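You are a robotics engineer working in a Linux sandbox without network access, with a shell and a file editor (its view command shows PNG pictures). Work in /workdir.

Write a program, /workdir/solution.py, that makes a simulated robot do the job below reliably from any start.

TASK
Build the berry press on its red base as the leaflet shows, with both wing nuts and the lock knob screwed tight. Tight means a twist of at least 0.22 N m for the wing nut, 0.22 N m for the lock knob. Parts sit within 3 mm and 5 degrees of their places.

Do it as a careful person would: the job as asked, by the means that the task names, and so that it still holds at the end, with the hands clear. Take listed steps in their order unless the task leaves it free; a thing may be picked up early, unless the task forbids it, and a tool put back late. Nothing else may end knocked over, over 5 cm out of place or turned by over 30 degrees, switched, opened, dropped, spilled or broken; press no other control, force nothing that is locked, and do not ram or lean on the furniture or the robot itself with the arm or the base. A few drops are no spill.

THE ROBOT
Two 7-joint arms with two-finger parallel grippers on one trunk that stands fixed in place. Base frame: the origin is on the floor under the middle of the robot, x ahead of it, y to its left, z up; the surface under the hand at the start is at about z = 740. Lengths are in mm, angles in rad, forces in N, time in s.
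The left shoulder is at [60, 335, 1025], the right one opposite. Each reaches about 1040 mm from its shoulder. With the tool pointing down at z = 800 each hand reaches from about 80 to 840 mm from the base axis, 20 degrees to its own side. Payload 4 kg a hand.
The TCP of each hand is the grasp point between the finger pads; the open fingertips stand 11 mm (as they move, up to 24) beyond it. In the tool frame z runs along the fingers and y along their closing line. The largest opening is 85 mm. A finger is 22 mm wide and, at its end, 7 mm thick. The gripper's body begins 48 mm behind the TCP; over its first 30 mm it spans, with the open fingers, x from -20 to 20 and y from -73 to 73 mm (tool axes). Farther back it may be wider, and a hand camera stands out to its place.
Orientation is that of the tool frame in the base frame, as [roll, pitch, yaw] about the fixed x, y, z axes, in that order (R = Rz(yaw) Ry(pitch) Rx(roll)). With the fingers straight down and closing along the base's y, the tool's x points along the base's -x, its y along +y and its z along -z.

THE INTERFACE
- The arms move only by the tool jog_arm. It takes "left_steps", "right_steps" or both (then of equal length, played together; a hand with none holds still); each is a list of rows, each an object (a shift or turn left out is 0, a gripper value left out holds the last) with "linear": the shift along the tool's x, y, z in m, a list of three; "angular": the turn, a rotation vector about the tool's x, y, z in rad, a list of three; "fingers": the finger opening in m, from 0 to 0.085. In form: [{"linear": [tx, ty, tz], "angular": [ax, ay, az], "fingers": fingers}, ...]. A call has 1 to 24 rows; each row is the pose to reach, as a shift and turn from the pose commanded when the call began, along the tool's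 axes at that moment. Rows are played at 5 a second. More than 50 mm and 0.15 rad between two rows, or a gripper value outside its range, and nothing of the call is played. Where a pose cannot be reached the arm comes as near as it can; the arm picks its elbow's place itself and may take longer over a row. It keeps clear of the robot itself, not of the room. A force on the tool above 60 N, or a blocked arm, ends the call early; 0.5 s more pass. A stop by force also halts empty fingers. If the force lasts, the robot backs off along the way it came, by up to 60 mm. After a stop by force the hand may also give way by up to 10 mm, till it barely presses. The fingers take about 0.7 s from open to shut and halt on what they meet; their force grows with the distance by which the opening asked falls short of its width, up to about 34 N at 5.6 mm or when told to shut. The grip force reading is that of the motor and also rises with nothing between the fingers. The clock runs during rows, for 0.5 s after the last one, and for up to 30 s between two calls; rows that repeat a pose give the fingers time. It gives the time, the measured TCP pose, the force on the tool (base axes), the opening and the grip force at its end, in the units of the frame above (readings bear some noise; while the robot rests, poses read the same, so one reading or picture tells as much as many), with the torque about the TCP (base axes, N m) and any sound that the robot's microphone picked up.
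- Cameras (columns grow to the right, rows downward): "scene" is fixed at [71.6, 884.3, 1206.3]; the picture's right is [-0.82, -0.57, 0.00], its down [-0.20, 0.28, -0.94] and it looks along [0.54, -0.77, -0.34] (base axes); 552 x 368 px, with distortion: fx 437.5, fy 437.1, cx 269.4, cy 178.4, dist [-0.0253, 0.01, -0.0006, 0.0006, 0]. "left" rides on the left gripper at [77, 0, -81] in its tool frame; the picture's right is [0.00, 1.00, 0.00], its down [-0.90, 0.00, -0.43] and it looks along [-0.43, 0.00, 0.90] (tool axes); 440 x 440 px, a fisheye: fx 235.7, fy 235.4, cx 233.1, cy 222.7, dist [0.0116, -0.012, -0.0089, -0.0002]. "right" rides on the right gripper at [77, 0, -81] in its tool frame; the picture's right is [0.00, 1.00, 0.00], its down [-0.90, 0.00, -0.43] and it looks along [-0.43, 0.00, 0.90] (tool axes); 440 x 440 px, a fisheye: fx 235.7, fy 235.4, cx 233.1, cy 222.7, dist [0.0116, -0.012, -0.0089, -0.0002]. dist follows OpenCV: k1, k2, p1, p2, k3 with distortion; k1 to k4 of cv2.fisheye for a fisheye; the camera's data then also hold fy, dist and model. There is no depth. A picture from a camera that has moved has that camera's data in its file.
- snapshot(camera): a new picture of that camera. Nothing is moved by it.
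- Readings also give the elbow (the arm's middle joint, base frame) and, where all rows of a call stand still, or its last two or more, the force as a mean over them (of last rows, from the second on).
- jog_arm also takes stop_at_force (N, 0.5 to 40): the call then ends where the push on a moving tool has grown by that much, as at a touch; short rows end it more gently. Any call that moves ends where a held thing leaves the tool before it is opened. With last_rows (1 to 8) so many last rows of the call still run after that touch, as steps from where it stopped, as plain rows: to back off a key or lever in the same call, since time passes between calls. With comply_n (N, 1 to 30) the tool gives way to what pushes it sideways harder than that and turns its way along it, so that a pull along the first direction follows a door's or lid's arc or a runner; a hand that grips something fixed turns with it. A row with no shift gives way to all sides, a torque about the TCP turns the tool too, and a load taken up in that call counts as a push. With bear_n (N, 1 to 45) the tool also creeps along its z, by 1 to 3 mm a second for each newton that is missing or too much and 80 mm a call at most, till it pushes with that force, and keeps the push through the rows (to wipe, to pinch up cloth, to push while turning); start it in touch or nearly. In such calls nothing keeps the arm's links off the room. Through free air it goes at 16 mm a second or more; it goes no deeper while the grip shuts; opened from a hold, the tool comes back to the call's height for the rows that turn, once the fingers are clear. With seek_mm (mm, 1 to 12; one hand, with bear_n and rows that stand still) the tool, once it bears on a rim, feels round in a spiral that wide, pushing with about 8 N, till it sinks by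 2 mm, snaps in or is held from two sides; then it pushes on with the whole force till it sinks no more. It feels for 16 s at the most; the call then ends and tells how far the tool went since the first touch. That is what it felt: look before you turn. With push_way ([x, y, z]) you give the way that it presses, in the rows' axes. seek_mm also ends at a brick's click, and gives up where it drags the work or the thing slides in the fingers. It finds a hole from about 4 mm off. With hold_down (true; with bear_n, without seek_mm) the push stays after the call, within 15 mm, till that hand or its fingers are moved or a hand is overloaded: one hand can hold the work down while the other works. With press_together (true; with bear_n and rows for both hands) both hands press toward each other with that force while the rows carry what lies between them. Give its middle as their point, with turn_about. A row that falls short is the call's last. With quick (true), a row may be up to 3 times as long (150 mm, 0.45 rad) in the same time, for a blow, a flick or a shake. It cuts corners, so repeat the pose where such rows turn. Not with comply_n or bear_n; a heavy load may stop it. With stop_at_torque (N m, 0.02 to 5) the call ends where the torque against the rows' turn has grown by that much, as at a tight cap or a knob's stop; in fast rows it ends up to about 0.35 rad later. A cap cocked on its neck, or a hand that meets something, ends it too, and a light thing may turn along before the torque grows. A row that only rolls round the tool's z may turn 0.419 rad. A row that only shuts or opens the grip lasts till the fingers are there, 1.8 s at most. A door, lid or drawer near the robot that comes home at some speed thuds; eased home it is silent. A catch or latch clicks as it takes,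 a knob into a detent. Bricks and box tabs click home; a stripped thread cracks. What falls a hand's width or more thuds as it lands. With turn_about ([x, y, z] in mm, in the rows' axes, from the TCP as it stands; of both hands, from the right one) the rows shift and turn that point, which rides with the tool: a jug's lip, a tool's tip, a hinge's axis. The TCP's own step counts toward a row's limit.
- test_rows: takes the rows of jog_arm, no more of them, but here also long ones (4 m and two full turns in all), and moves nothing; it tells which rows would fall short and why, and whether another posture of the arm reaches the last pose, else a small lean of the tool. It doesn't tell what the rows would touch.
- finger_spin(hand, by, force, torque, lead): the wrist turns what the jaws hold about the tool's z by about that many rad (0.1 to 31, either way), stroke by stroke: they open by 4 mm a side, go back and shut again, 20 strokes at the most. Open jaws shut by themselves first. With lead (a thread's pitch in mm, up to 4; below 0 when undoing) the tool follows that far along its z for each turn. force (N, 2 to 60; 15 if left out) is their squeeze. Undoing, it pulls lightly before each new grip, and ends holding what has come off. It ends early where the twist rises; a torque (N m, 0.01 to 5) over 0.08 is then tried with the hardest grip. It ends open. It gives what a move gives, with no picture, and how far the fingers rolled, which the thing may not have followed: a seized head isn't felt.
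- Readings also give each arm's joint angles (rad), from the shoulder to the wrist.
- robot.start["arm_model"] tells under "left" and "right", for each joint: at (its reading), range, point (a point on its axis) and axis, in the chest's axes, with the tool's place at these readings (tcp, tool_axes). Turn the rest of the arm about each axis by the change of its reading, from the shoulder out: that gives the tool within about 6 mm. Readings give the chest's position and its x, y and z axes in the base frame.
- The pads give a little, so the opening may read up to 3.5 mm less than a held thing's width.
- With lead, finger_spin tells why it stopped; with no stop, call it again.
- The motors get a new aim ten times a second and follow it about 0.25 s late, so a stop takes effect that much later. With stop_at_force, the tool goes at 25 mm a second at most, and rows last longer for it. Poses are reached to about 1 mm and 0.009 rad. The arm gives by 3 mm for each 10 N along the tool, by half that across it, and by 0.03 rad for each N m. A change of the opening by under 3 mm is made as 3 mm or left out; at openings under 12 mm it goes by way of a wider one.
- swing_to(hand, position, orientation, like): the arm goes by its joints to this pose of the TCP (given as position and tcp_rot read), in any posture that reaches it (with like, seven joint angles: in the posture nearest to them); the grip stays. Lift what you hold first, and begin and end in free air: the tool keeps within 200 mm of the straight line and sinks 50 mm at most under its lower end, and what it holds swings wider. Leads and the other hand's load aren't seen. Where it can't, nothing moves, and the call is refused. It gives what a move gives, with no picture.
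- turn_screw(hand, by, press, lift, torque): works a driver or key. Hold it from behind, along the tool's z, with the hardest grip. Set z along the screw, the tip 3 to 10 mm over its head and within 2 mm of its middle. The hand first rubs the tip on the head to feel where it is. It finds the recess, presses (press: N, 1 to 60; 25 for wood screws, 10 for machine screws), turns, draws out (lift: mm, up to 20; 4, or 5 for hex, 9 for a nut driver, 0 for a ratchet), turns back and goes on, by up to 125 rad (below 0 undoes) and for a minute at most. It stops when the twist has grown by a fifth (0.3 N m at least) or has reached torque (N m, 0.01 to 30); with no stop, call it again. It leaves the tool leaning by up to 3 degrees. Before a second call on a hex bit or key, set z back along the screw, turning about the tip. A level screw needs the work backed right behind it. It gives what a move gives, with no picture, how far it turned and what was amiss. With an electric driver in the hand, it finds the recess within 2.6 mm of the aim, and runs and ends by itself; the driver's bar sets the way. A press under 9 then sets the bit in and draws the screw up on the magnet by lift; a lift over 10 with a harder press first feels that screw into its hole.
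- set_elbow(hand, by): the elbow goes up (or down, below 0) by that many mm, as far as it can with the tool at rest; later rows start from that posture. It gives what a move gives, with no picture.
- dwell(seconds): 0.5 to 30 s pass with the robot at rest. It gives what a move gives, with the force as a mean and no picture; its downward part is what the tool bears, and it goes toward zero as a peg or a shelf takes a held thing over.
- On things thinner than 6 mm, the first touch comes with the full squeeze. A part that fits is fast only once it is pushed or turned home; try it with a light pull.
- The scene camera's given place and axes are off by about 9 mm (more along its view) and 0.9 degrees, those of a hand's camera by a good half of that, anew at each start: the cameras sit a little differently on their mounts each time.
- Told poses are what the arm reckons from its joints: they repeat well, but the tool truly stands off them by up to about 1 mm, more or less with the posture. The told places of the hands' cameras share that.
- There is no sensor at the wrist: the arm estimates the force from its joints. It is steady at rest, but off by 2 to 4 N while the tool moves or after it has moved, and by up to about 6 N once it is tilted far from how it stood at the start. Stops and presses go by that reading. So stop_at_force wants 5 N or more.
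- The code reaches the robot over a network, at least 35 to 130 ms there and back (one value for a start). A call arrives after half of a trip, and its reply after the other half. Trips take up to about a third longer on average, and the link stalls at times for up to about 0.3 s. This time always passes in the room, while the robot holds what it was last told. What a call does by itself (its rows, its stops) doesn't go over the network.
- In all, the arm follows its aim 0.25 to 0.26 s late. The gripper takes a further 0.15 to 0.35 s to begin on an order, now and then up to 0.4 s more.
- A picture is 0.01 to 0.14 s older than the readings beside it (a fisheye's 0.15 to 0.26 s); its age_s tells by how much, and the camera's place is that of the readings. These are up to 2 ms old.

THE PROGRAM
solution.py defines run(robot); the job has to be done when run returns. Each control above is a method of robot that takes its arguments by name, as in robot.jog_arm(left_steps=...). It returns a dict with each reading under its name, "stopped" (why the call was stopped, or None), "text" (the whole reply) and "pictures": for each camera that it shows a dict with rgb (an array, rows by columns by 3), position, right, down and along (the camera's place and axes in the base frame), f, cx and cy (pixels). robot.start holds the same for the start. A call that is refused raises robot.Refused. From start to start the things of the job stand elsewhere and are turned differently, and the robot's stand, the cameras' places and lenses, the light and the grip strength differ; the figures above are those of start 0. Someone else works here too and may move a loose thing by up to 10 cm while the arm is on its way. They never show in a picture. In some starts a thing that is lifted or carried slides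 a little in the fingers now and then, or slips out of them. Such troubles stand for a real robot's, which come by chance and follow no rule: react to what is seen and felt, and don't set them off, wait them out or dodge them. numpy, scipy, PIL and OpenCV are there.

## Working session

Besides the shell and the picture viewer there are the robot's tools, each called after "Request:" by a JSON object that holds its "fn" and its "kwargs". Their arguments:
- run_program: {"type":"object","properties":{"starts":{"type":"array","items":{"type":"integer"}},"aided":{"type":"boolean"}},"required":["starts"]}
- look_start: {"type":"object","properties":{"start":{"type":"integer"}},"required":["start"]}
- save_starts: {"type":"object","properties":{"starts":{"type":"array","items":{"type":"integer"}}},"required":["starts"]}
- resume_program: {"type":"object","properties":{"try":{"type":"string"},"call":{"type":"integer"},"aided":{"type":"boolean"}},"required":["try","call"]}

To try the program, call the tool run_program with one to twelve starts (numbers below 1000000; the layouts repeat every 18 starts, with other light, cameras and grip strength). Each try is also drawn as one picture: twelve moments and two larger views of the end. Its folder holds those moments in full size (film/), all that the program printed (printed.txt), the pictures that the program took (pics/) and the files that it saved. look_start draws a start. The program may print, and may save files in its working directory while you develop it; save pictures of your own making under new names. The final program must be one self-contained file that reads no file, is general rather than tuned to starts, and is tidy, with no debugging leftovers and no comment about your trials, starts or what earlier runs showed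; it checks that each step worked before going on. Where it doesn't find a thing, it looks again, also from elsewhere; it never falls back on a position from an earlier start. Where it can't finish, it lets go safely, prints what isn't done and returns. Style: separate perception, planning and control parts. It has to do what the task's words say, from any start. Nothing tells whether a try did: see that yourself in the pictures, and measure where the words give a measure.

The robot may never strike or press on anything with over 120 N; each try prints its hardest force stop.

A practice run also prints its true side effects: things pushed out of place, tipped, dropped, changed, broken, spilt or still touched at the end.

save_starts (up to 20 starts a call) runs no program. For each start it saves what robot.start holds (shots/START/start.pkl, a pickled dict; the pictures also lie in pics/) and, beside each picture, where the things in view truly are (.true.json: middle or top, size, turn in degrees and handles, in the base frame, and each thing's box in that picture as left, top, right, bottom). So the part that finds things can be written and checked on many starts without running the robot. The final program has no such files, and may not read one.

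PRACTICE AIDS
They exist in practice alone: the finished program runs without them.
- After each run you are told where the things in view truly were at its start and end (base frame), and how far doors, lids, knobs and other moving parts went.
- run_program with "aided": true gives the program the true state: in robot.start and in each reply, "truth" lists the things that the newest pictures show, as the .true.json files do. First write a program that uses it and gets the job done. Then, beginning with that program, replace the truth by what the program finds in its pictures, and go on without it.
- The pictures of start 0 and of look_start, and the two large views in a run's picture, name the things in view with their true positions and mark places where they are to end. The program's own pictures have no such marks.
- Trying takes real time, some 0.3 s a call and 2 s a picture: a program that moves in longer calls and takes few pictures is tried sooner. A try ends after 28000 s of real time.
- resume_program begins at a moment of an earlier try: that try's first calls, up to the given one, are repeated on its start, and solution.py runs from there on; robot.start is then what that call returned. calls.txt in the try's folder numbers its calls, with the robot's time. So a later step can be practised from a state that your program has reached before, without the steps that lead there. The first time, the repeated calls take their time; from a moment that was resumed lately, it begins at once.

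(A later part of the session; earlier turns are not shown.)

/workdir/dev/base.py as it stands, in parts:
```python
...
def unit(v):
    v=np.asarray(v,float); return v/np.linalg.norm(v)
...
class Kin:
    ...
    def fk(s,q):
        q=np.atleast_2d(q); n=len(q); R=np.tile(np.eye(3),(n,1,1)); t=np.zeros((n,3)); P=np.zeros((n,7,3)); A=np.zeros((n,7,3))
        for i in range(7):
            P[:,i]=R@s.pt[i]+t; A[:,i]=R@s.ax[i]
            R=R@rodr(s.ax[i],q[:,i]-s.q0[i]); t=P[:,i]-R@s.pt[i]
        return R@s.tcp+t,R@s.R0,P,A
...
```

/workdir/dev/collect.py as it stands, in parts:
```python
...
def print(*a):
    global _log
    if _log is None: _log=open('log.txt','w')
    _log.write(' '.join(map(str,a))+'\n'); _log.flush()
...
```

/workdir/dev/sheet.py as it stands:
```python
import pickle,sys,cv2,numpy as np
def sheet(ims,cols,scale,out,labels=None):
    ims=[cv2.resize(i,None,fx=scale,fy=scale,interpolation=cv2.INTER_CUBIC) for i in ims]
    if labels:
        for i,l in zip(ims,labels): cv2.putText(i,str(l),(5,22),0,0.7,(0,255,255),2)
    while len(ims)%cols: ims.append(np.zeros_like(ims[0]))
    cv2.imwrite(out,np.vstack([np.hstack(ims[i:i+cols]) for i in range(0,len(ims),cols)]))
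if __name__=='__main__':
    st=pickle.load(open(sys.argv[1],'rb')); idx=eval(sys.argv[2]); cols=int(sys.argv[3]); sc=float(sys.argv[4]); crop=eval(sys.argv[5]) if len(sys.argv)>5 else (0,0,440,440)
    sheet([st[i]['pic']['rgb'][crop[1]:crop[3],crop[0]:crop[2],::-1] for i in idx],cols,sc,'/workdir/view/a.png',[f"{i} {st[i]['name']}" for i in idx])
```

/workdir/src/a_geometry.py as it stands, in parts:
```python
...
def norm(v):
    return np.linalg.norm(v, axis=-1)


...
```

```bash
cd /workdir/runs; f(){ sed -E 's/ cmd \[[^]]*\]//; s/ stop None//; s/ \{\}//; s/ +/ /g' $1/log.txt; }; echo == 18; f 007_start18 | grep -v '^over\|^up\|^move' | cut -c1-170; echo == 162; tail -3 007_start162/log.txt; echo == 144;  f 007_start144 | grep -v '^move'| cut -c1-200 | head -24; echo == 108; f 007_start108 | grep -v '^move'| cut -c1-170;  echo == 36; f 007_start36 | cut -c1-170
```

```text
== 18
grip56 t 10.9 p [ 517.8 256.7 1055.6] F [0.2, 2.3, 0.7] M [-0.34, 0.02, -0.07] w 56.4 0.0
go t 17.0 p [570.4 494.3 789.2] F [-2.7, 0.7, 0.8] M [0.0, 0.05, 0.59] w 56.4 0.1
go t 18.6 p [570.3 494.4 763.6] F [-0.6, 2.1, 2.1] M [0.09, 0.33, 0.36] w 56.4 0.0
grip0 t 21.5 p [570.1 494.4 763.5] F [-1.0, 1.9, 1.7] M [0.08, 0.28, 0.42] w 35.9 38.1
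go t 22.7 p [569.9 494.2 873.5] F [-1.3, 2.3, -0.5] M [-0.13, 0.31, 0.17] w 35.9 37.4
go t 31.4 p [555.4 10.4 924.8] F [-1.5, 2.5, 1.3] M [-0.3, 0.24, -0.01] w 35.9 37.8
try 0 0 t 34.7 p [555.4 10.7 902.1] F [0.2, 1.3, -0.7] M [-0.22, 0.2, 0.21] w 35.9 37.9
 depth 13.600000000000023 F [0.1, 1.4, -0.7] [-0.22, 0.2, 0.2]
try 2 0 t 38.6 p [554.4 10.5 902.7] F [1.5, 1.5, 2.1] M [-0.47, 0.45, 0.07] w 35.9 38.0
 depth 13.200000000000045 F [1.3, 1.7, 1.9] [-0.44, 0.44, 0.09]
try -2 0 t 42.6 p [557.6 10.2 916.3] F [-0.9, 1.0, -1.7] M [-0.26, 0.01, 0.24] w 35.9 37.6 stop stopped in row 1 (left hand): the force on the tool changed by as much as 
 depth -0.2999999999999545 F [-0.8, 0.2, -1.4] [-0.2, -0.04, 0.28]
try 0 2 t 46.5 p [555.7 9.4 902.3] F [-0.6, 1.2, 1.7] M [-0.34, 0.28, 0.32] w 35.9 37.7
 depth 13.5 F [-0.7, 1.3, 1.7] [-0.34, 0.29, 0.32]
try 0 -2 t 50.5 p [555.7 12.3 916.8] F [-1.2, 0.1, 1.8] M [-0.09, 0.33, 0.23] w 35.9 38.0 stop stopped in row 1 (left hand): the force on the tool changed by as much as w
 depth -0.5 F [-0.3, 0.5, 0.6] [-0.11, 0.3, 0.23]
try 3.5 0 t 54.5 p [551.9 11.2 916.5] F [-1.1, 1.2, 0.3] M [-0.35, 0.21, 0.18] w 35.9 37.1 stop stopped in row 1 (left hand): the force on the tool changed by as much as 
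 depth -0.5 F [-1.0, 1.0, 0.0] [-0.36, 0.19, 0.18]
try -3.5 0 t 58.4 p [558.4 10.4 902. ] F [-0.2, -0.3, 1.2] M [-0.45, 0.3, 0.09] w 35.9 37.9
 depth 14.0 F [0.2, -0.8, 0.5] [-0.52, 0.29, 0.08]
try 0 3.5 t 62.5 p [556.2 8.3 901.8] F [2.0, 4.1, 0.8] M [-0.38, 0.05, 0.04] w 35.9 37.9
 depth 14.200000000000045 F [2.0, 4.1, 0.7] [-0.37, 0.07, 0.07]
try 0 -3.5 t 66.4 p [555.1 14.3 916.5] F [0.3, 0.6, 2.1] M [-0.15, 0.51, 0.2] w 35.9 37.6 stop stopped in row 1 (left hand): the force on the tool changed by as much as w
 depth -0.5 F [0.4, 0.3, 1.9] [-0.16, 0.51, 0.21]
go t 69.1 p [555.7 11.3 919.4] F [-1.1, 2.0, 0.4] M [-0.33, 0.27, 0.08] w 35.9 38.1
go t 71.4 p [556.2 10.3 906.1] F [1.9, -0.1, 1.6] M [-0.5, 0.36, 0.27] w 35.9 37.7
grip45 t 72.9 p [555.5 10.8 905.4] F [0.9, 2.9, 1.8] M [-0.43, 0.42, 0.15] w 44.7 0.1
 truth {'name': 'oak stave', 'centre': [573.0, 10.0, 838.0], 'yaw': 2.0, 'tilt': 0, 'foot_top_z': [780.0, 895.0]}
go t 75.1 p [555.8 11. 966.1] F [0.6, 0.5, -0.9] M [-0.16, 0.23, 0.1] w 44.7 0.1
 truth {'name': 'oak stave', 'centre': [573.0, 10.0, 837.0], 'yaw': 2.0, 'tilt': 0, 'foot_top_z': [780.0, 895.0]}
== 162
Refused: row 1 steps farther than a row can; nothing moved

== 144
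grip55 t 11.1 p [ 505. -200.3 1037.5] F [-0.1, -1.0, 1.1] M [0.05, -0.04, -0.04] w 55.2 0.0
go t 17.4 p [ 530.1 -330.6 832.5] F [1.0, 0.3, 2.0] M [-0.08, 0.2, 0.01] w 55.2 0.0
go t 20.7 p [ 521.1 -357.3 788.4] F [-0.2, 0.6, 3.2] M [-0.02, 0.29, 0.12] w 55.2 0.6 stop stopped in row 2 (right hand): the force on the tool changed by as much as was asked; the commanded pose now 
grip0 t 23.7 p [ 522.2 -356.4 791.4] F [0.6, 0.1, 9.4] M [0.17, 0.02, 0.09] w 29.9 27.0
go t 24.9 p [ 517.2 -365.3 883.5] F [1.4, 0.6, -2.0] M [-0.01, 0.14, 0.01] w 29.9 26.9
 truth {'name': 'press crossbar', 'centre': [511.0, -381.0, 881.0], 'yaw': 71.0, 'tilt': 2, 'foot_top_z': [828.0, 935.0]}
weight t 27.7 p [ 517.1 -365.1 883.4] F [1.4, 0.1, -2.2] M [0.05, 0.2, -0.01] w 29.9 26.8
go t 36.5 p [629.3 9.1 991.6] F [0.2, 0.9, 11.7] M [-0.22, 0.06, -0.03] w 29.9 26.7
 truth {'name': 'press crossbar', 'centre': [629.0, 27.0, 992.0], 'yaw': -89.0, 'tilt': 1, 'foot_top_z': [942.0, 1041.0]}
down t 39.0 p [629.3 7.5 987.4] F [0.0, -1.2, -2.6] M [-0.09, -0.09, -0.15] w 29.9 26.7 stop stopped in row 1 (right hand): the force on the tool changed by as much as was asked; the commanded pose no
 truth {'name': 'press crossbar', 'centre': [629.0, 25.0, 992.0], 'yaw': -88.0, 'tilt': 1, 'foot_top_z': [942.0, 1043.0]}
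time_s: 52.9
left_position: [330.2, 300.2, 1099.9]
left_tcp_rot: [-3.141, -0.004, 1.573]
left_contact_force: [1.0, -1.7, -0.2]
left_mean force: [0.62, -1.71, -0.29]
left_moment: [0.26, 0.15, 0.11]
left_gripper_width: 85.1
left_grasp_force: 0.0
left_joint angles: [-0.04, -0.094, -0.131, 1.772, -0.009, 1.463, -1.662]
left_elbow: [19.9, 334.1, 1444.2]
right_position: [626.5, 39.1, 946.5]
right_tcp_rot: [-3.119, 0.709, -1.494]
right_contact_force: [0.5, -1.7, -2.4]
== 108
 truth {'name': 'press handle', 'centre': [628.0, -238.0, 749.0], 'yaw': -82.0, 'tilt': 0, 'foot_top_z': [740.0, 759.0]}
grip45 t 21.9 p [ 600.2 -259.3 850.6] F [-0.1, -1.0, 0.2] M [0.36, 0.03, -0.02] w 45.2 0.0
go t 28.2 p [ 628.5 -237.6 792.7] F [-0.3, 0.7, 0.4] M [-0.19, -0.11, 0.0] w 45.2 0.1
go t 29.8 p [ 627.7 -237.3 766.8] F [-1.6, 0.3, 0.6] M [-0.09, -0.2, -0.2] w 45.2 0.0
grip0 t 32.8 p [ 628.1 -237.6 767.1] F [-1.4, 0.3, 0.8] M [-0.08, -0.24, -0.19] w 22.8 31.1
go t 34.0 p [ 628.3 -238. 877.7] F [0.1, 0.4, -1.2] M [0.06, 0.12, -0.2] w 22.8 30.5
STOP stopped in row 5 (right hand): the held thing left the tool; the commanded pose is now the measured one
== 36
move right [ 330. -300. 1100.] plan [ 0.02 -0.1 -0.08 1.77 -0.01 1.46 -1.66] got [-0.13 -0.09 -0.21 1.77 -0.02 1.46 -1.64] err 0.6 9.4
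grip56 t 11.1 p [ 485.4 244.3 1020.6] F [0.7, 0.8, -0.1] M [0.18, 0.07, -0.05] w 56.4 0.0
NO IK left [408.91 115.88 873.82] 0.488171915124475
go t 14.5 p [408.4 116.2 789.1] F [0.2, -0.4, 0.7] M [0.24, 0.0, 0.09] w 56.4 0.1
go t 16.1 p [407.9 116. 763.4] F [0.8, -0.9, 0.6] M [0.29, 0.1, 0.15] w 56.4 0.1
grip0 t 19.4 p [407.9 115.8 764.4] F [0.8, -1.0, 0.7] M [0.31, 0.13, 0.06] w 36.3 43.9
go t 20.7 p [408.4 116.1 874.3] F [-0.4, -0.7, -2.1] M [0.33, 0.0, -0.09] w 36.3 43.7
move right [ 330. -300. 1100.] plan [ 0.02 -0.1 -0.08 1.77 -0.01 1.46 -1.66] got [-0.13 -0.09 -0.21 1.77 -0.02 1.46 -1.64] err 0.7 23.0
move left [ 408.91 115.88 1023.82] plan [ 0.52 0.27 -0.04 1.62 0.01 1.26 2.58] got [ 0.19 0.31 -0.49 1.6 0.15 1.27 2.44] err 0.8 24.5
STOP stopped in row 8 (left hand): the held thing left the tool; the commanded pose is now the measured one
move left [ 499.08 -25.9 1107.83] plan [ 0.68 0.65 0. 0.73 -0. 1.76 -0.68] got [ 0.34 0.4 -0.32 1.37 0.09 1.4 1.61] err 132.0 26.7
time_s: 26.7
left_position: [447.2, 80.5, 1049.5]
left_tcp_rot: [3.137, -0.028, -2.269]
left_contact_force: [-0.5, 0.2, -2.1]
left_moment: [0.07, -0.05, 0.04]
left_gripper_width: 0.0
left_grasp_force: 9.5
left_joint angles: [0.344, 0.396, -0.318, 1.372, 0.094, 1.4, 1.614]
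left_elbow: [213.0, 281.0, 
STOP stopped in row 14 (right hand): the arm was blocked (upper arm on something outside); the commanded pose is now the measured one
move right [ 450. -123.76 1055.31] plan [-0.44 1.1 -0.35 1.98 -1.33 1.73 2.97] got [-0.61 1.12 -0.68 1.96 -1.14 1.44 2.59] err 35.9 43.4
time_s: 43.4
left_position: [499.3, -25.8, 1108.0]
left_tcp_rot: [3.141, 0.002, -0.001]
left_contact_force: [-0.8, -1.1, -0.7]
left_moment: [0.29, -0.22, 0.14]
left_gripper_width: 0.0
left_grasp_force: 34.7
left_joint angles: [0.684, 0.656, 0.017, 0.724, -0.012, 1.763, -0.672]
left_elbow: [262.2, 17
move right [ 450. -43.76 1055.31] plan [-0.53 1.29 -0.79 1.99 -1.35 1.28 3. ] got [-0.31 1.13 -0.46 2. -1.48 1.61 3.05] err 0.5 47.9
move left [ 424.1 -49.08 1107.83] plan [ 0.8 0.53 -0. 0.95 0. 1.66 0.77] got [ 0.66 0.55 -0.31 0.94 0.17 1.68 0.66] err 0.4 52.7
move left [ 475.9 49.08 1107.83] plan [ 0.62 0.46 0.06 1.06 -0.02 1.62 -2.14] got [ 0.78 0.47 0.35 1.06 -0.15 1.64 -2.05] err 0.8 60.7
move left [ 475.9 50.43 1076.46] plan [ 0.23 0.31 -0.01 1.57 -0.64 1.18 -1.58] got [ 0.41 0.31 0.23 1.58 -0.72 1.23 -1.52] err 0.3 64.0
move left [ 499.08 -0.25 1121.45] plan [ 0.19 0.37 0.02 1.58 -1.04 1.23 0.24] got [ 0.13 0.37 -0.06 1.58 -1.02 1.2 0.23] err 0.5 68.8
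move left [ 424.1 -13.54 1140.43] plan [ 0.1 0.21 -0.17 1.75 -1.02 1.13 1.75] got [ 0.06 0.21 -0.22 1.75 -1.01 1.12 1.75] err 0.4 73.6
```

```bash
cd /workdir; cat > dev/ls.py <<'E'
import pickle,sys
for d in sys.argv[1:]:
    st=pickle.load(open(d+'/store.pkl','rb')); print(d[-8:],' '.join(f"{i}:{s['name']}" for i,s in enumerate(st)))
E
python3 dev/ls.py runs/007_start{0,18,54,72,90,126,144,162,180,198}; python3 - <<'E'
import pickle,cv2,sys
sys.path.insert(0,'dev')
from sheet import sheet
st=pickle.load(open('runs/007_start0/store.pkl','rb'))
sheet([st[i]['pic']['rgb'][20:330,40:430,::-1] for i in(2,4,6,3,5,7)],3,1.75,'view/a.png')
E
```

```text
7_start0 0:start 1:start 2:leaf 3:leaf 4:leaf 5:leaf 6:leaf 7:leaf 8:leafside
_start18 0:start 1:start 2:pre 3:at 4:lifted 5:hover 6:hover2 7:released 8:after
_start54 0:start 1:start 2:pre 3:at 4:lifted 5:hoopfar 6:hoop 7:hoop 8:hoop 9:hoop 10:hoopown
_start72 0:start 1:start 2:pre 3:at 4:lifted 5:nutfar 6:nut 7:nut 8:nut 9:nut 10:nut 11:nut 12:nut 13:nutown
_start90 0:start 1:start 2:pre 3:at 4:lifted 5:knobfar 6:knob 7:knob 8:knob 9:knob 10:knobown
start126 0:start 1:start 2:pre 3:at 4:lifted 5:barfar 6:bar 7:bar 8:bar 9:bar 10:barown
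start144 0:start 1:start 2:pre 3:at 4:lifted 5:hover 6:on 7:left it 8:pre 9:at 10:lifted 11:nut hover 12:nut set 13:pre 14:at 15:lifted 16:over stud 17:on stud 18:spun 19:spun 20:spun 21:spun 22:spun 23:spun
start162 0:start 1:start 2:baseside
start180 0:start 1:start 2:hand 3:hand90 4:hand180 5:hand-90 6:hand 7:hand 8:hand 9:w56 10:own56 11:w36 12:own36 13:w12 14:own12 15:w0 16:own0
start198 0:start 1:start 2:pre 3:at 4:lifted 5:sleevefar 6:sleeve 7:sleeve 8:sleeve 9:sleeveown
```

View /workdir/view/a.png

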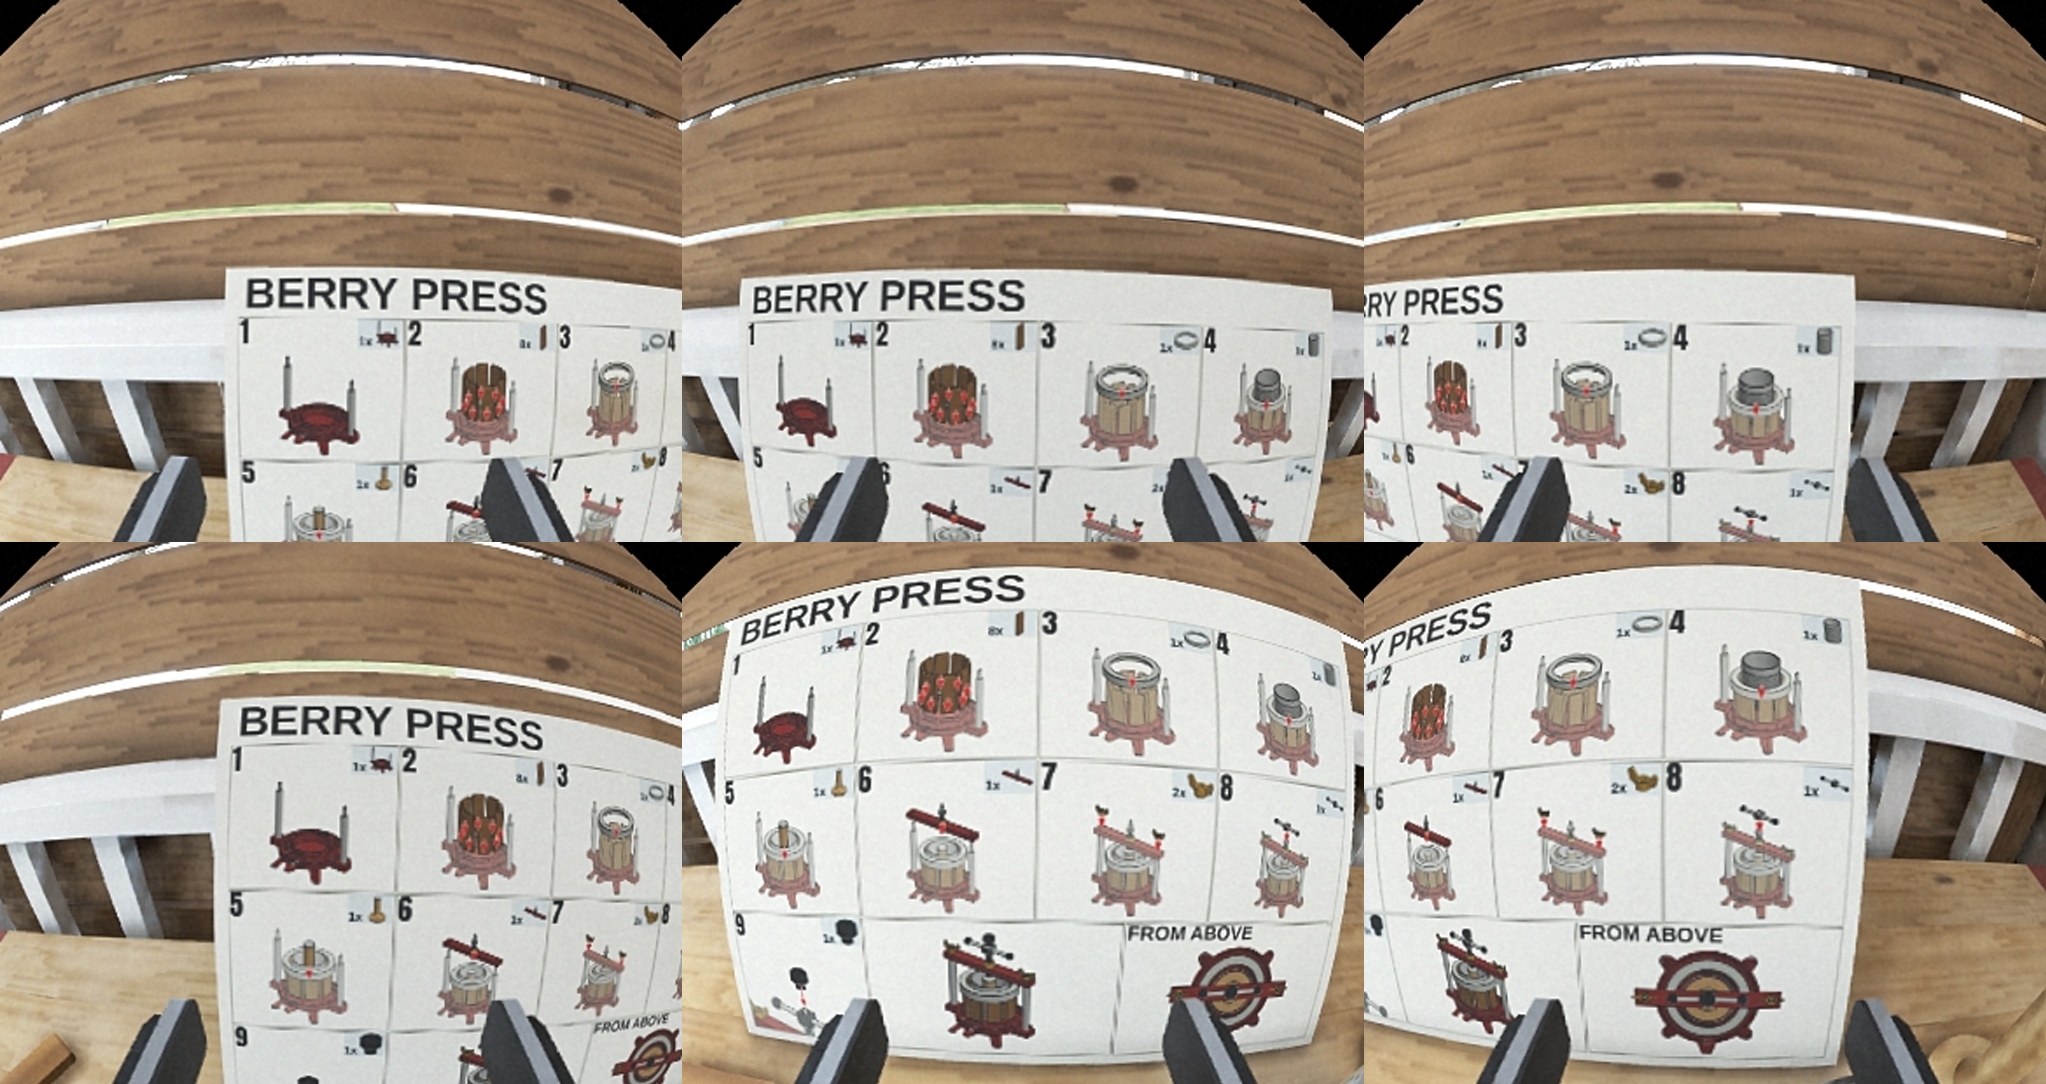

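```bash
cd /workdir; cat > dev/multi.py <<'E'
import pickle,cv2,sys
sys.path.insert(0,'/workdir/dev')
from sheet import sheet
ims=[];lab=[]
for a in sys.argv[3:]:
    d,idx,*crop=a.split(':'); st=pickle.load(open(f'/workdir/runs/{d}/store.pkl','rb')); c=eval(crop[0]) if crop else (220,220,440)
    for i in eval('['+idx+']'):
        im=st[i]['pic']['rgb'][...,::-1]; k=int(sys.argv[2])/c[2]
        import numpy as np
        ims.append(cv2.warpAffine(im,np.array([[k,0,-k*(c[0]-c[2]/2)],[0,k,-k*(c[1]-c[2]/2)]]),(int(sys.argv[2]),)*2,flags=cv2.INTER_CUBIC)); lab.append(f"{i} {st[i]['name']}")
sheet(ims,int(sys.argv[1]),1,'/workdir/view/a.png',lab)
E
python3 dev/multi.py 4 480 007_start54:6,7,9:225,220,260 007_start72:6,7,10:225,220,130 007_start90:6,8:225,220,130 007_start126:6,7:225,210,280 007_start144:3:225,260,360 007_start198:7:225,220,240
```

```text
(no output)
```

View /workdir/view/a.png

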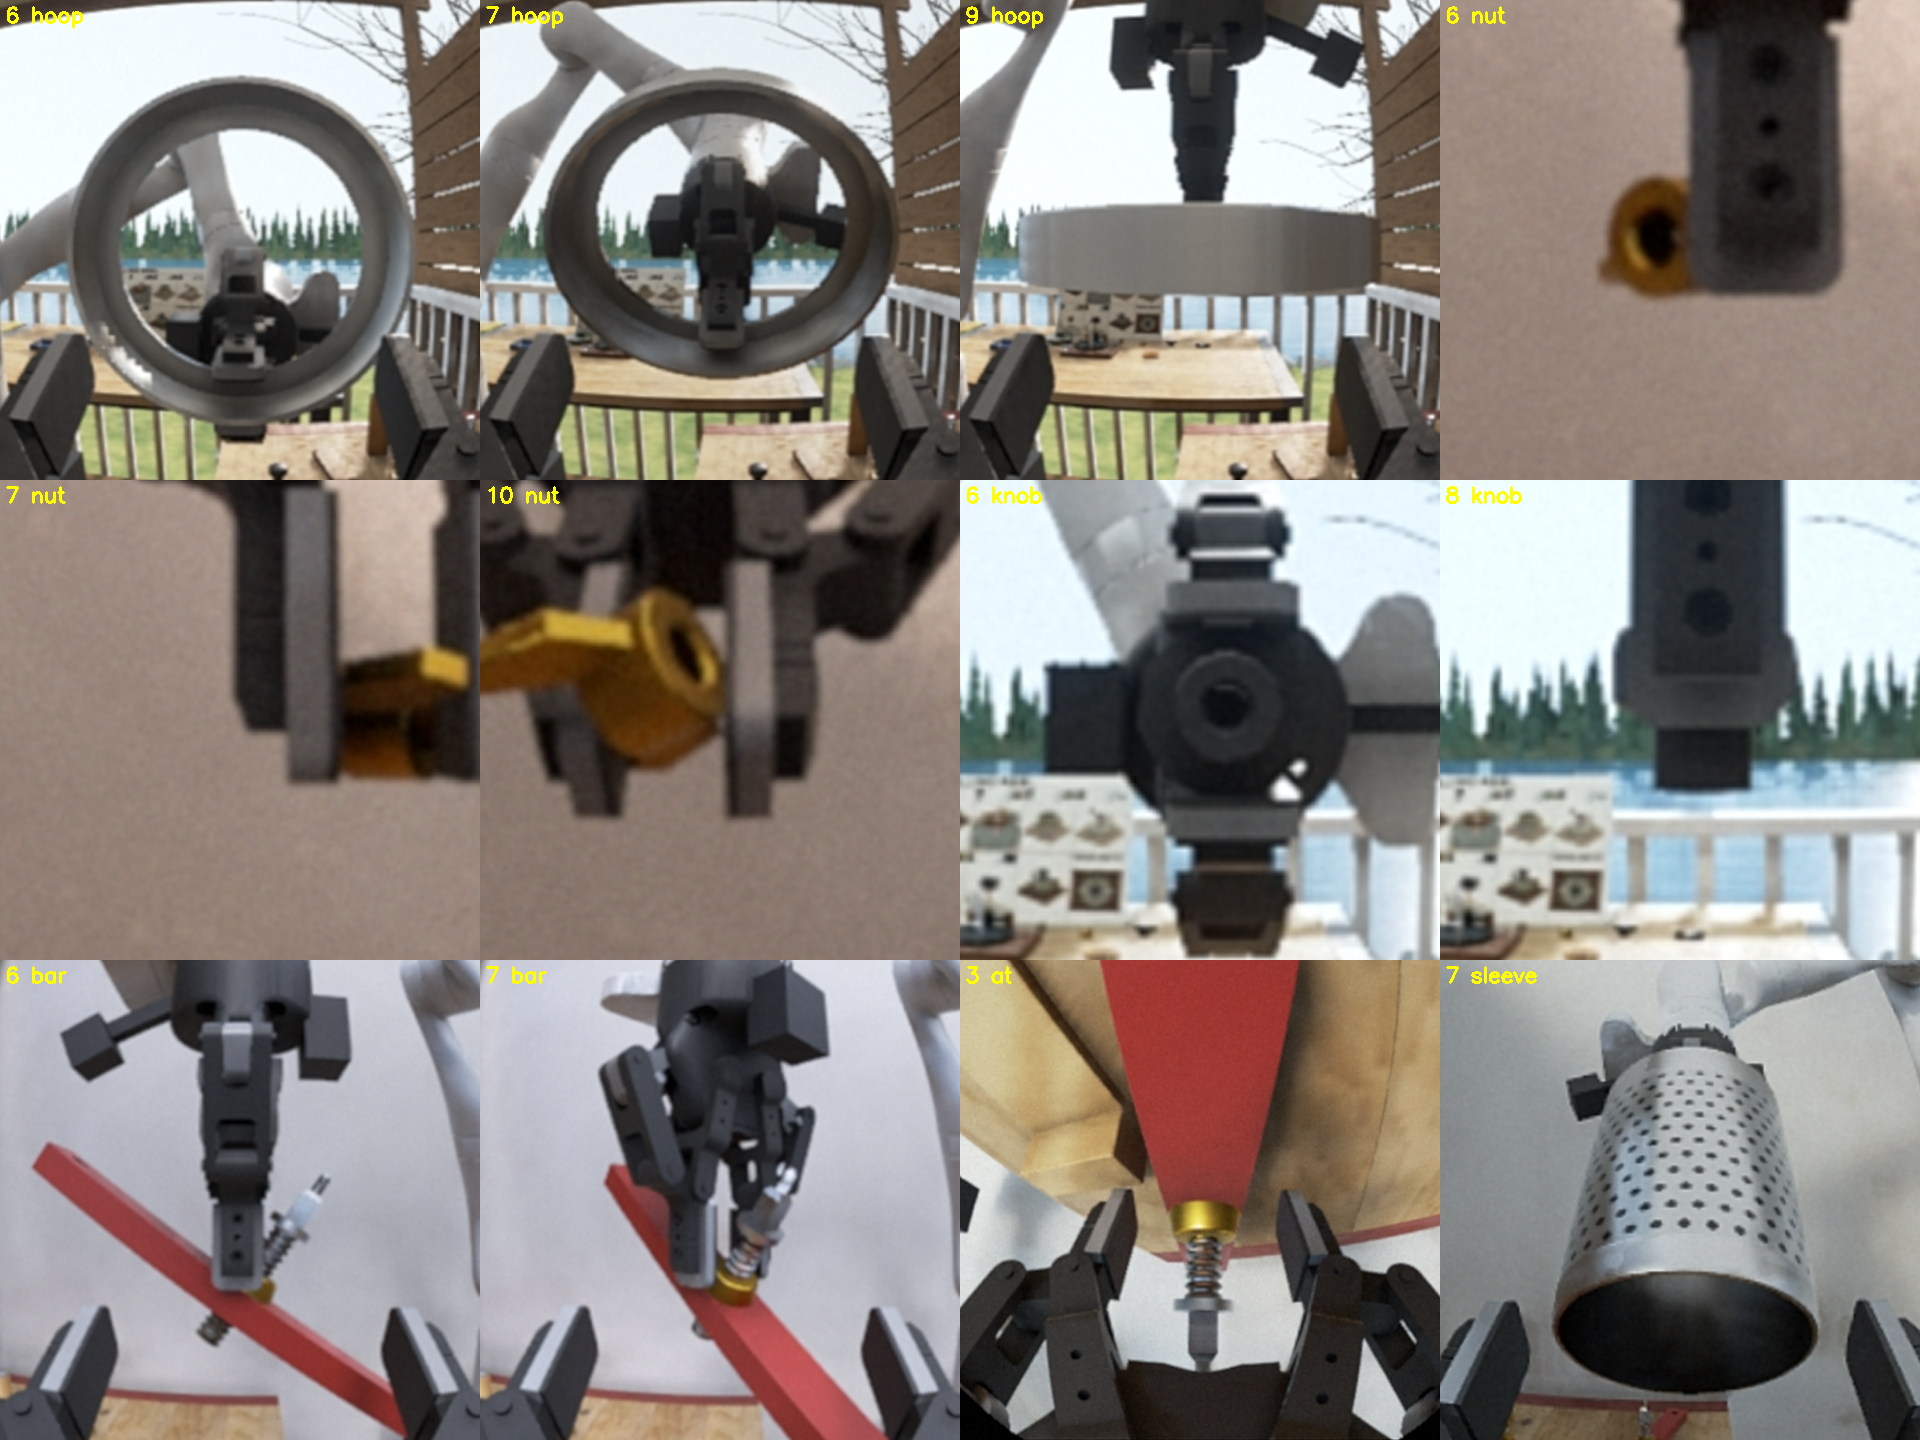

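```bash
cd /workdir; python3 dev/multi.py 4 480 007_start72:2,3,4:225,290,220 007_start144:9,10,11,12:225,290,220 007_start144:14:225,290,220 007_start180:2,3:225,200,330 007_start180:7,8:225,200,330; grep -h "^grip\|truth" runs/007_start72/log.txt runs/007_start144/log.txt | sed -E 's/ cmd \[[^]]*\]//; s/ stop None//; s/ \{\}//; s/ +/ /g' | cut -c1-140 | sed -n '1,2p;10,16p'
```

```text
grip62 t 11.1 p [ 416.9 -195.6 1112.2] F [-1.3, -0.7, 0.1] M [0.14, -0.1, -0.02] w 62.4 0.0
grip0 t 20.4 p [ 730.1 -369. 764.9] F [-0.8, -0.5, 0.8] M [0.09, -0.04, 0.01] w 16.8 24.9
grip62 t 61.0 p [ 628. -158.8 1051.8] F [-0.3, -0.2, -0.9] M [0.08, -0.14, -0.02] w 62.8 0.0
grip0 t 69.0 p [ 730.1 -369.5 766.2] F [-0.6, -0.2, 3.2] M [-0.17, -0.15, -0.23] w 7.1 27.1
 truth {'name': 'wing nut', 'centre': [637.0, -352.0, 756.0], 'yaw': -176.0, 'tilt': 73, 'foot_top_z': [739.0, 773.0]}
grip60 t 79.2 p [ 618.1 -343.8 768. ] F [1.3, 0.4, 0.2] M [-0.27, -0.1, 0.15] w 60.0 0.1
 truth {'name': 'wing nut', 'centre': [640.0, -352.0, 749.0], 'yaw': -171.0, 'tilt': 90, 'foot_top_z': [733.0, 765.0]}
grip40 t 82.9 p [ 618. -344. 857.6] F [-0.4, 0.1, 0.0] M [-0.23, -0.2, -0.15] w 40.0 0.0
grip0 t 92.9 p [ 640.7 -352.4 768.3] F [-0.4, -0.6, 2.1] M [0.01, 0.04, 0.05] w 17.2 26.6
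```

View /workdir/view/a.png

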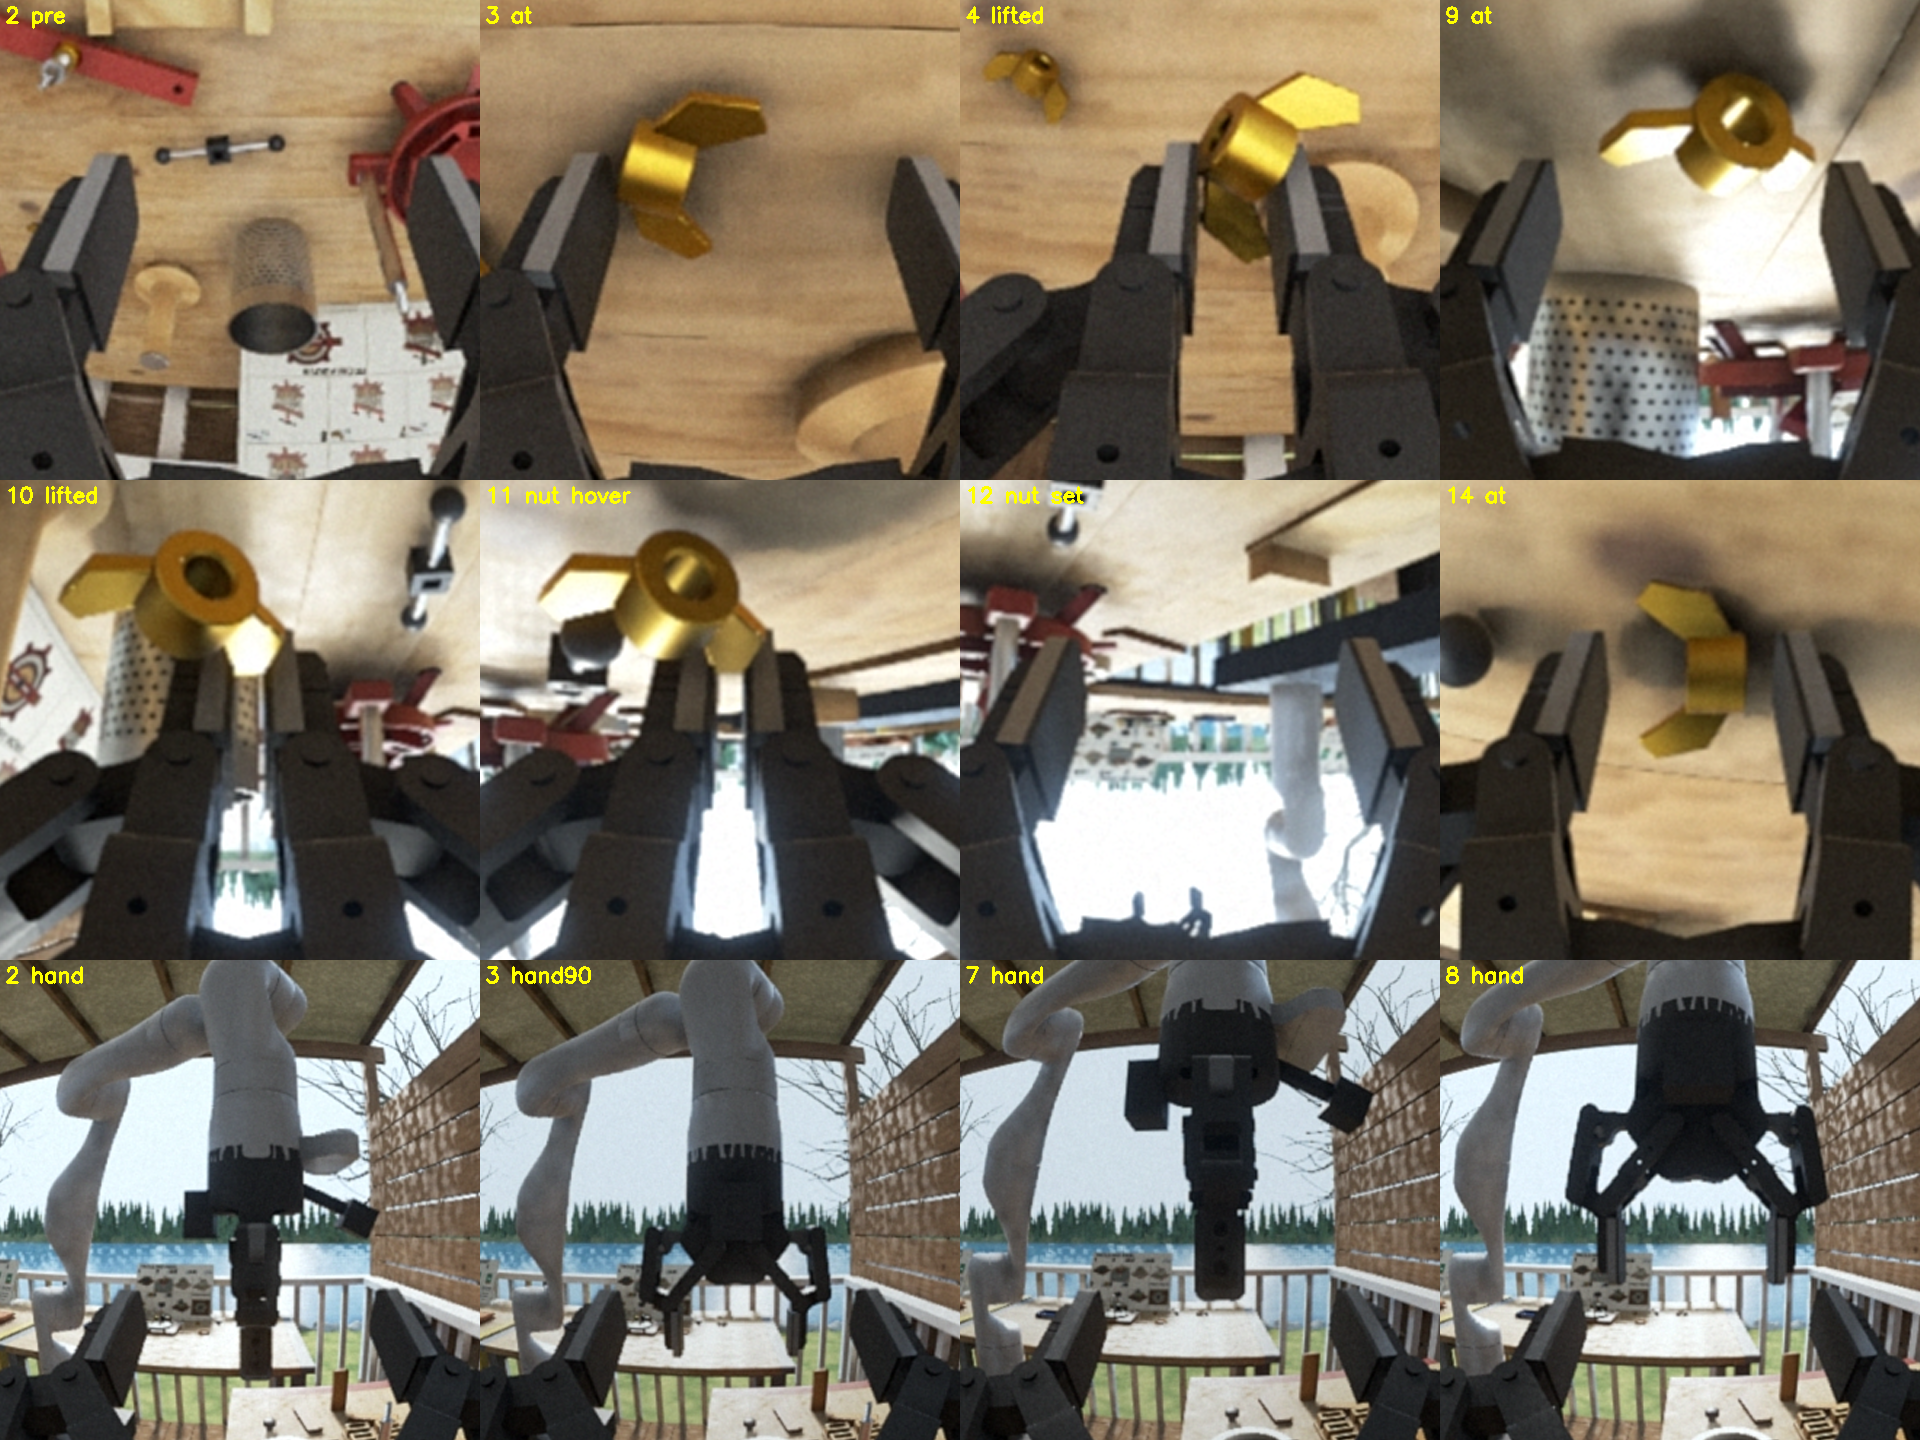

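```bash
cd /workdir; cat > dev/elbow.py <<'E'
import sys,glob,pickle; sys.path.insert(0,'/workdir/dev')
from base import *
np.set_printoptions(suppress=True,precision=2,linewidth=200)
st=pickle.load(open('/workdir/shots/0/start.pkl','rb')); K={s:Kin(st,s) for s in('left','right')}
L=[m for f in sorted(glob.glob('/workdir/runs/007*/qlog.pkl')) for m in pickle.load(open(f,'rb'))]
L=[m for m in L if np.linalg.norm(K[m[0]].fk(m[3])[0][0]-m[2][-1][0])<8]
seen=set(); L2=[]
for m in L:
    k=(m[0],)+tuple(np.round(m[1],1))+tuple(np.round(m[3],1))
    if k not in seen: seen.add(k); L2.append(m)
L=L2
def sim(m,W,g,rest):
    k=K[m[0]]; q=m[1][None].copy()
    for p,R in m[2]:
        for it in range(3):
            tp,tR,P,A=k.fk(q); e=np.r_[(p-tp[0])/1000,Rot.from_matrix(R@tR[0].T).as_rotvec()]
            J=np.concatenate([np.cross(A[0],tp-P[0])/1000,A[0]],1).T; Ji=(W[:,None]*J.T)@np.linalg.inv((J*W)@J.T+1e-5*np.eye(6))
            q=q+Ji@e*(.5 if it==0 else 1)+(np.eye(7)-Ji@J)@(g*(rest[m[0]]-q[0]))/3
    return q[0]
def swivel(side,q):
    _,_,P,_=K[side].fk(q); S,E,Wr=P[0,1],P[0,3],P[0,5]; u=unit(Wr-S); up=unit(np.array([0,0,1])-u*u[2]); l=np.cross(up,u); e=E-S
    return np.arctan2(e@l,e@up)*(1 if side=='left' else -1)
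if __name__=='__main__':
    rest={s:K[s].q0 for s in K}; print(len(L))
    for m in L[:45]:
        q=sim(m,np.ones(7),0,rest); print(m[0][0],len(m[2]),m[1],m[3],'sw %.2f -> %.2f minnorm %.2f'%(swivel(m[0],m[1]),swivel(m[0],m[3]),swivel(m[0],q)))
E
python3 dev/elbow.py | sed -E 's/ +/ /g'
```

```text
90
r 41 [-0.5 0.31 -1.13 1.52 0.28 1.49 2.5 ] [-0.4 -0.1 -0.44 1.77 -0.04 1.46 -1.6 ] sw 0.40 -> -0.08 minnorm -0.09
l 28 [ 0.01 0.21 -0.46 1.44 0.09 1.52 2.67] [-0.06 1.13 -0.83 1.52 -0.4 -1.11 0.92] sw 0.13 -> 0.74 minnorm 0.74
l 4 [ 0.3 1.13 -0.59 1.26 -0.65 -1.06 0.91] [ 0.3 1.18 -0.61 1.39 -0.73 -1.08 0.88] sw 0.54 -> 0.58 minnorm 0.58
l 6 [ 0.3 1.18 -0.61 1.39 -0.73 -1.08 0.88] [ 0.56 1.29 -0.59 0.81 -0.84 -1.02 1.17] sw 0.58 -> 0.59 minnorm 0.59
l 4 [ 0.56 1.29 -0.59 0.81 -0.84 -1.02 1.17] [ 0.55 1.32 -0.65 0.97 -0.91 -1.06 1.14] sw 0.59 -> 0.65 minnorm 0.64
l 41 [-0.08 0.25 -0.62 1.48 0.15 1.46 2.6 ] [-0.1 -0.1 -0.18 1.77 -0.02 1.46 -1.64] sw 0.20 -> -0.03 minnorm -0.04
r 28 [-0.59 0.35 -1.29 1.47 0.34 1.57 2.45] [ 0.19 0.33 -0.01 2.05 0.6 0.2 -0.75] sw 0.49 -> 0.01 minnorm 0.02
r 4 [ 0.19 0.33 -0.01 2.05 0.6 0.2 -0.75] [ 0.38 0.56 0.27 2.08 0.61 -0.07 -0.81] sw 0.01 -> -0.13 minnorm -0.13
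r 17 [ 0.38 0.56 0.27 2.08 0.61 -0.07 -0.81] [-0.18 0.89 -0.71 1.24 0.58 1.21 1.16] sw -0.14 -> 0.57 minnorm 0.56
l 2 [-0.1 -0.1 -0.18 1.77 -0.02 1.46 -1.65] [-0.1 -0.1 -0.18 1.77 -0.02 1.46 -1.65] sw -0.03 -> -0.03 minnorm -0.03
r 5 [-0.18 0.89 -0.72 1.24 0.58 1.21 1.17] [-0.15 0.78 -0.77 0.94 0.51 1.59 1.26] sw 0.57 -> 0.60 minnorm 0.59
r 20 [-0.15 0.78 -0.77 0.94 0.51 1.59 1.26] [-0.69 0.97 -1.11 2.01 -1.21 0.78 0.94] sw 0.60 -> 0.86 minnorm 0.88
l 32 [-0.1 -0.1 -0.18 1.77 -0.02 1.46 -1.65] [-0.89 2.2 -1.84 1.97 0.37 0.64 1.41] sw -0.03 -> 2.20 minnorm 2.51
l 4 [-0.89 2.2 -1.84 1.97 0.38 0.64 1.41] [-0.71 2.15 -1.77 1.98 0.24 0.42 1.64] sw 2.20 -> 2.12 minnorm 2.20
r 9 [-0.69 0.98 -1.11 2.01 -1.21 0.78 0.94] [-0.3 0.35 -0.75 1.65 -0.59 0.99 -0.11] sw 0.87 -> 0.29 minnorm 0.30
r 9 [-0.3 0.35 -0.75 1.65 -0.59 0.99 -0.1 ] [ 0.47 0.53 -0.45 1. 0.22 1.66 -0.84] sw 0.29 -> 0.29 minnorm 0.30
r 15 [ 0.47 0.53 -0.45 1. 0.22 1.66 -0.84] [ 0.63 0.49 -0.13 1.01 0.06 1.64 -2.31] sw 0.29 -> 0.09 minnorm 0.08
l 41 [-0.38 0.42 -0.82 1.53 0.31 1.33 2.67] [-0.16 -0.1 -0.23 1.77 -0.02 1.46 -1.64] sw 0.38 -> -0.04 minnorm -0.05
r 18 [-0.06 0.27 -0.64 1.4 0.16 1.53 2.57] [0.31 0.78 0.01 1.41 0.45 1.33 0.75] sw 0.23 -> 0.01 minnorm 0.00
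l 2 [-0.16 -0.09 -0.23 1.77 -0.02 1.46 -1.64] [-0.16 -0.09 -0.23 1.77 -0.02 1.46 -1.64] sw -0.04 -> -0.04 minnorm -0.04
r 5 [0.24 0.72 0.02 1.52 0.48 1.25 0.79] [0.24 0.56 0.01 1.3 0.47 1.6 0.96] sw 0.00 -> 0.01 minnorm 0.01
r 13 [0.24 0.56 0.01 1.3 0.47 1.6 0.96] [ 0.73 0.5 0.07 1.05 -0.04 1.59 -0.67] sw 0.01 -> -0.03 minnorm -0.04
l 39 [-0.16 -0.09 -0.23 1.77 -0.02 1.46 -1.64] [-0.81 1.28 -0.77 1.94 -1.08 1.38 2.76] sw -0.04 -> 0.78 minnorm 0.80
l 4 [-0.81 1.28 -0.77 1.94 -1.08 1.38 2.76] [-0.65 1.32 -0.84 1.99 -1.22 1.24 2.9 ] sw 0.78 -> 0.87 minnorm 0.86
r 8 [ 0.73 0.5 0.07 1.05 -0.03 1.59 -0.66] [ 0.81 0.49 0.23 1.09 -0.11 1.58 -1.39] sw -0.03 -> -0.12 minnorm -0.13
r 10 [ 0.81 0.49 0.23 1.09 -0.11 1.58 -1.39] [ 0.35 0.3 -0.03 1.54 -0.62 1.13 -0.15] sw -0.12 -> 0.02 minnorm 0.02
r 7 [ 0.35 0.3 -0.03 1.54 -0.62 1.13 -0.15] [ 0.02 0.42 -0.11 1.9 -1.35 1.22 0.7 ] sw 0.02 -> 0.06 minnorm 0.08
l 41 [-0. 0.27 -0.58 1.43 0.15 1.48 2.57] [-0.04 -0.09 -0.13 1.77 -0.01 1.46 -1.66] sw 0.21 -> -0.03 minnorm -0.03
r 18 [-0.26 0.53 -0.91 1.39 0.41 1.42 2.5 ] [ 0.21 0.79 -0.17 1.41 0.56 1.37 0.67] sw 0.51 -> 0.14 minnorm 0.14
r 5 [ 0.14 0.73 -0.15 1.52 0.58 1.29 0.7 ] [ 0.14 0.56 -0.16 1.29 0.54 1.64 0.9 ] sw 0.12 -> 0.11 minnorm 0.11
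r 26 [ 0.14 0.56 -0.16 1.29 0.54 1.64 0.9 ] [ 0.34 0.75 0.1 0.98 -0.62 1.31 -1.68] sw 0.11 -> -0.05 minnorm -0.05
r 5 [ 0.2 0.74 -0. 1.08 -0.73 1.27 -1.5 ] [ 0.05 0.67 0.08 1.04 -0.61 1.49 -1.46] sw 0.02 -> -0.04 minnorm -0.04
r 6 [-0.28 1.2 0.09 0.5 -0.61 1.64 -1.21] [-0.3 1.24 -0.01 0.64 -0.52 1.85 -0.74] sw -0.04 -> 0.04 minnorm 0.03
r 13 [-0.3 1.23 -0.01 0.64 -0.52 1.86 -0.76] [-0.04 0.78 -0. 1.23 0.01 1.13 0.2 ] sw 0.04 -> 0.02 minnorm 0.04
r 8 [-0.04 0.69 -0. 0.92 0. 1.53 0.2 ] [ 0.39 0.82 -0.01 0.72 0.01 1.61 -0.23] sw 0.02 -> 0.03 minnorm 0.03
r 41 [-0.39 0.49 -0.96 1.47 0.4 1.39 2.56] [-0.18 -0.09 -0.26 1.77 -0.02 1.46 -1.64] sw 0.49 -> -0.04 minnorm -0.05
l 30 [ 0.14 0.26 -0.4 1.35 0.1 1.56 2.62] [1.3 1.44 0.22 2.27 2.1 1.68 2.55] sw 0.14 -> -0.25 minnorm 0.04
r 41 [-0.6 0.58 -1.31 1.48 0.56 1.5 2.44] [-0.34 -0.1 -0.39 1.77 -0.04 1.46 -1.62] sw 0.73 -> -0.07 minnorm -0.08
l 17 [-0.33 0.48 -0.79 1.34 0.34 1.45 2.69] [-0.95 1.14 -0.53 1.09 -0.37 1.46 2.14] sw 0.42 -> 0.50 minnorm 0.49
l 5 [-0.95 1.13 -0.52 1.1 -0.38 1.45 2.14] [-0.95 0.95 -0.57 0.96 -0.43 1.68 1.95] sw 0.48 -> 0.49 minnorm 0.48
l 21 [-0.95 0.95 -0.57 0.96 -0.43 1.68 1.95] [ 0.47 0.48 -0.49 1.61 0.93 0.9 1.71] sw 0.49 -> 0.25 minnorm 0.25
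l 28 [ 0.14 0.26 -0.39 1.39 0.1 1.51 2.61] [ 0.77 0.48 0.13 1.08 -0.06 1.58 -0.66] sw 0.14 -> -0.06 minnorm -0.08
l 15 [ 0.77 0.48 0.13 1.08 -0.06 1.58 -0.65] [ 0.94 0.5 0.45 1.09 -0.21 1.59 -2.12] sw -0.06 -> -0.25 minnorm -0.26
l 42 [ 0.94 0.5 0.45 1.09 -0.21 1.59 -2.12] [ 0.39 0.55 -0.6 1.06 0.29 1.61 2.41] sw -0.25 -> 0.38 minnorm 0.38
l 16 [ 0.39 0.55 -0.6 1.06 0.29 1.61 2.41] [ 0.57 0.5 -0.23 1.07 0.1 1.59 0.8 ] sw 0.38 -> 0.15 minnorm 0.14
```

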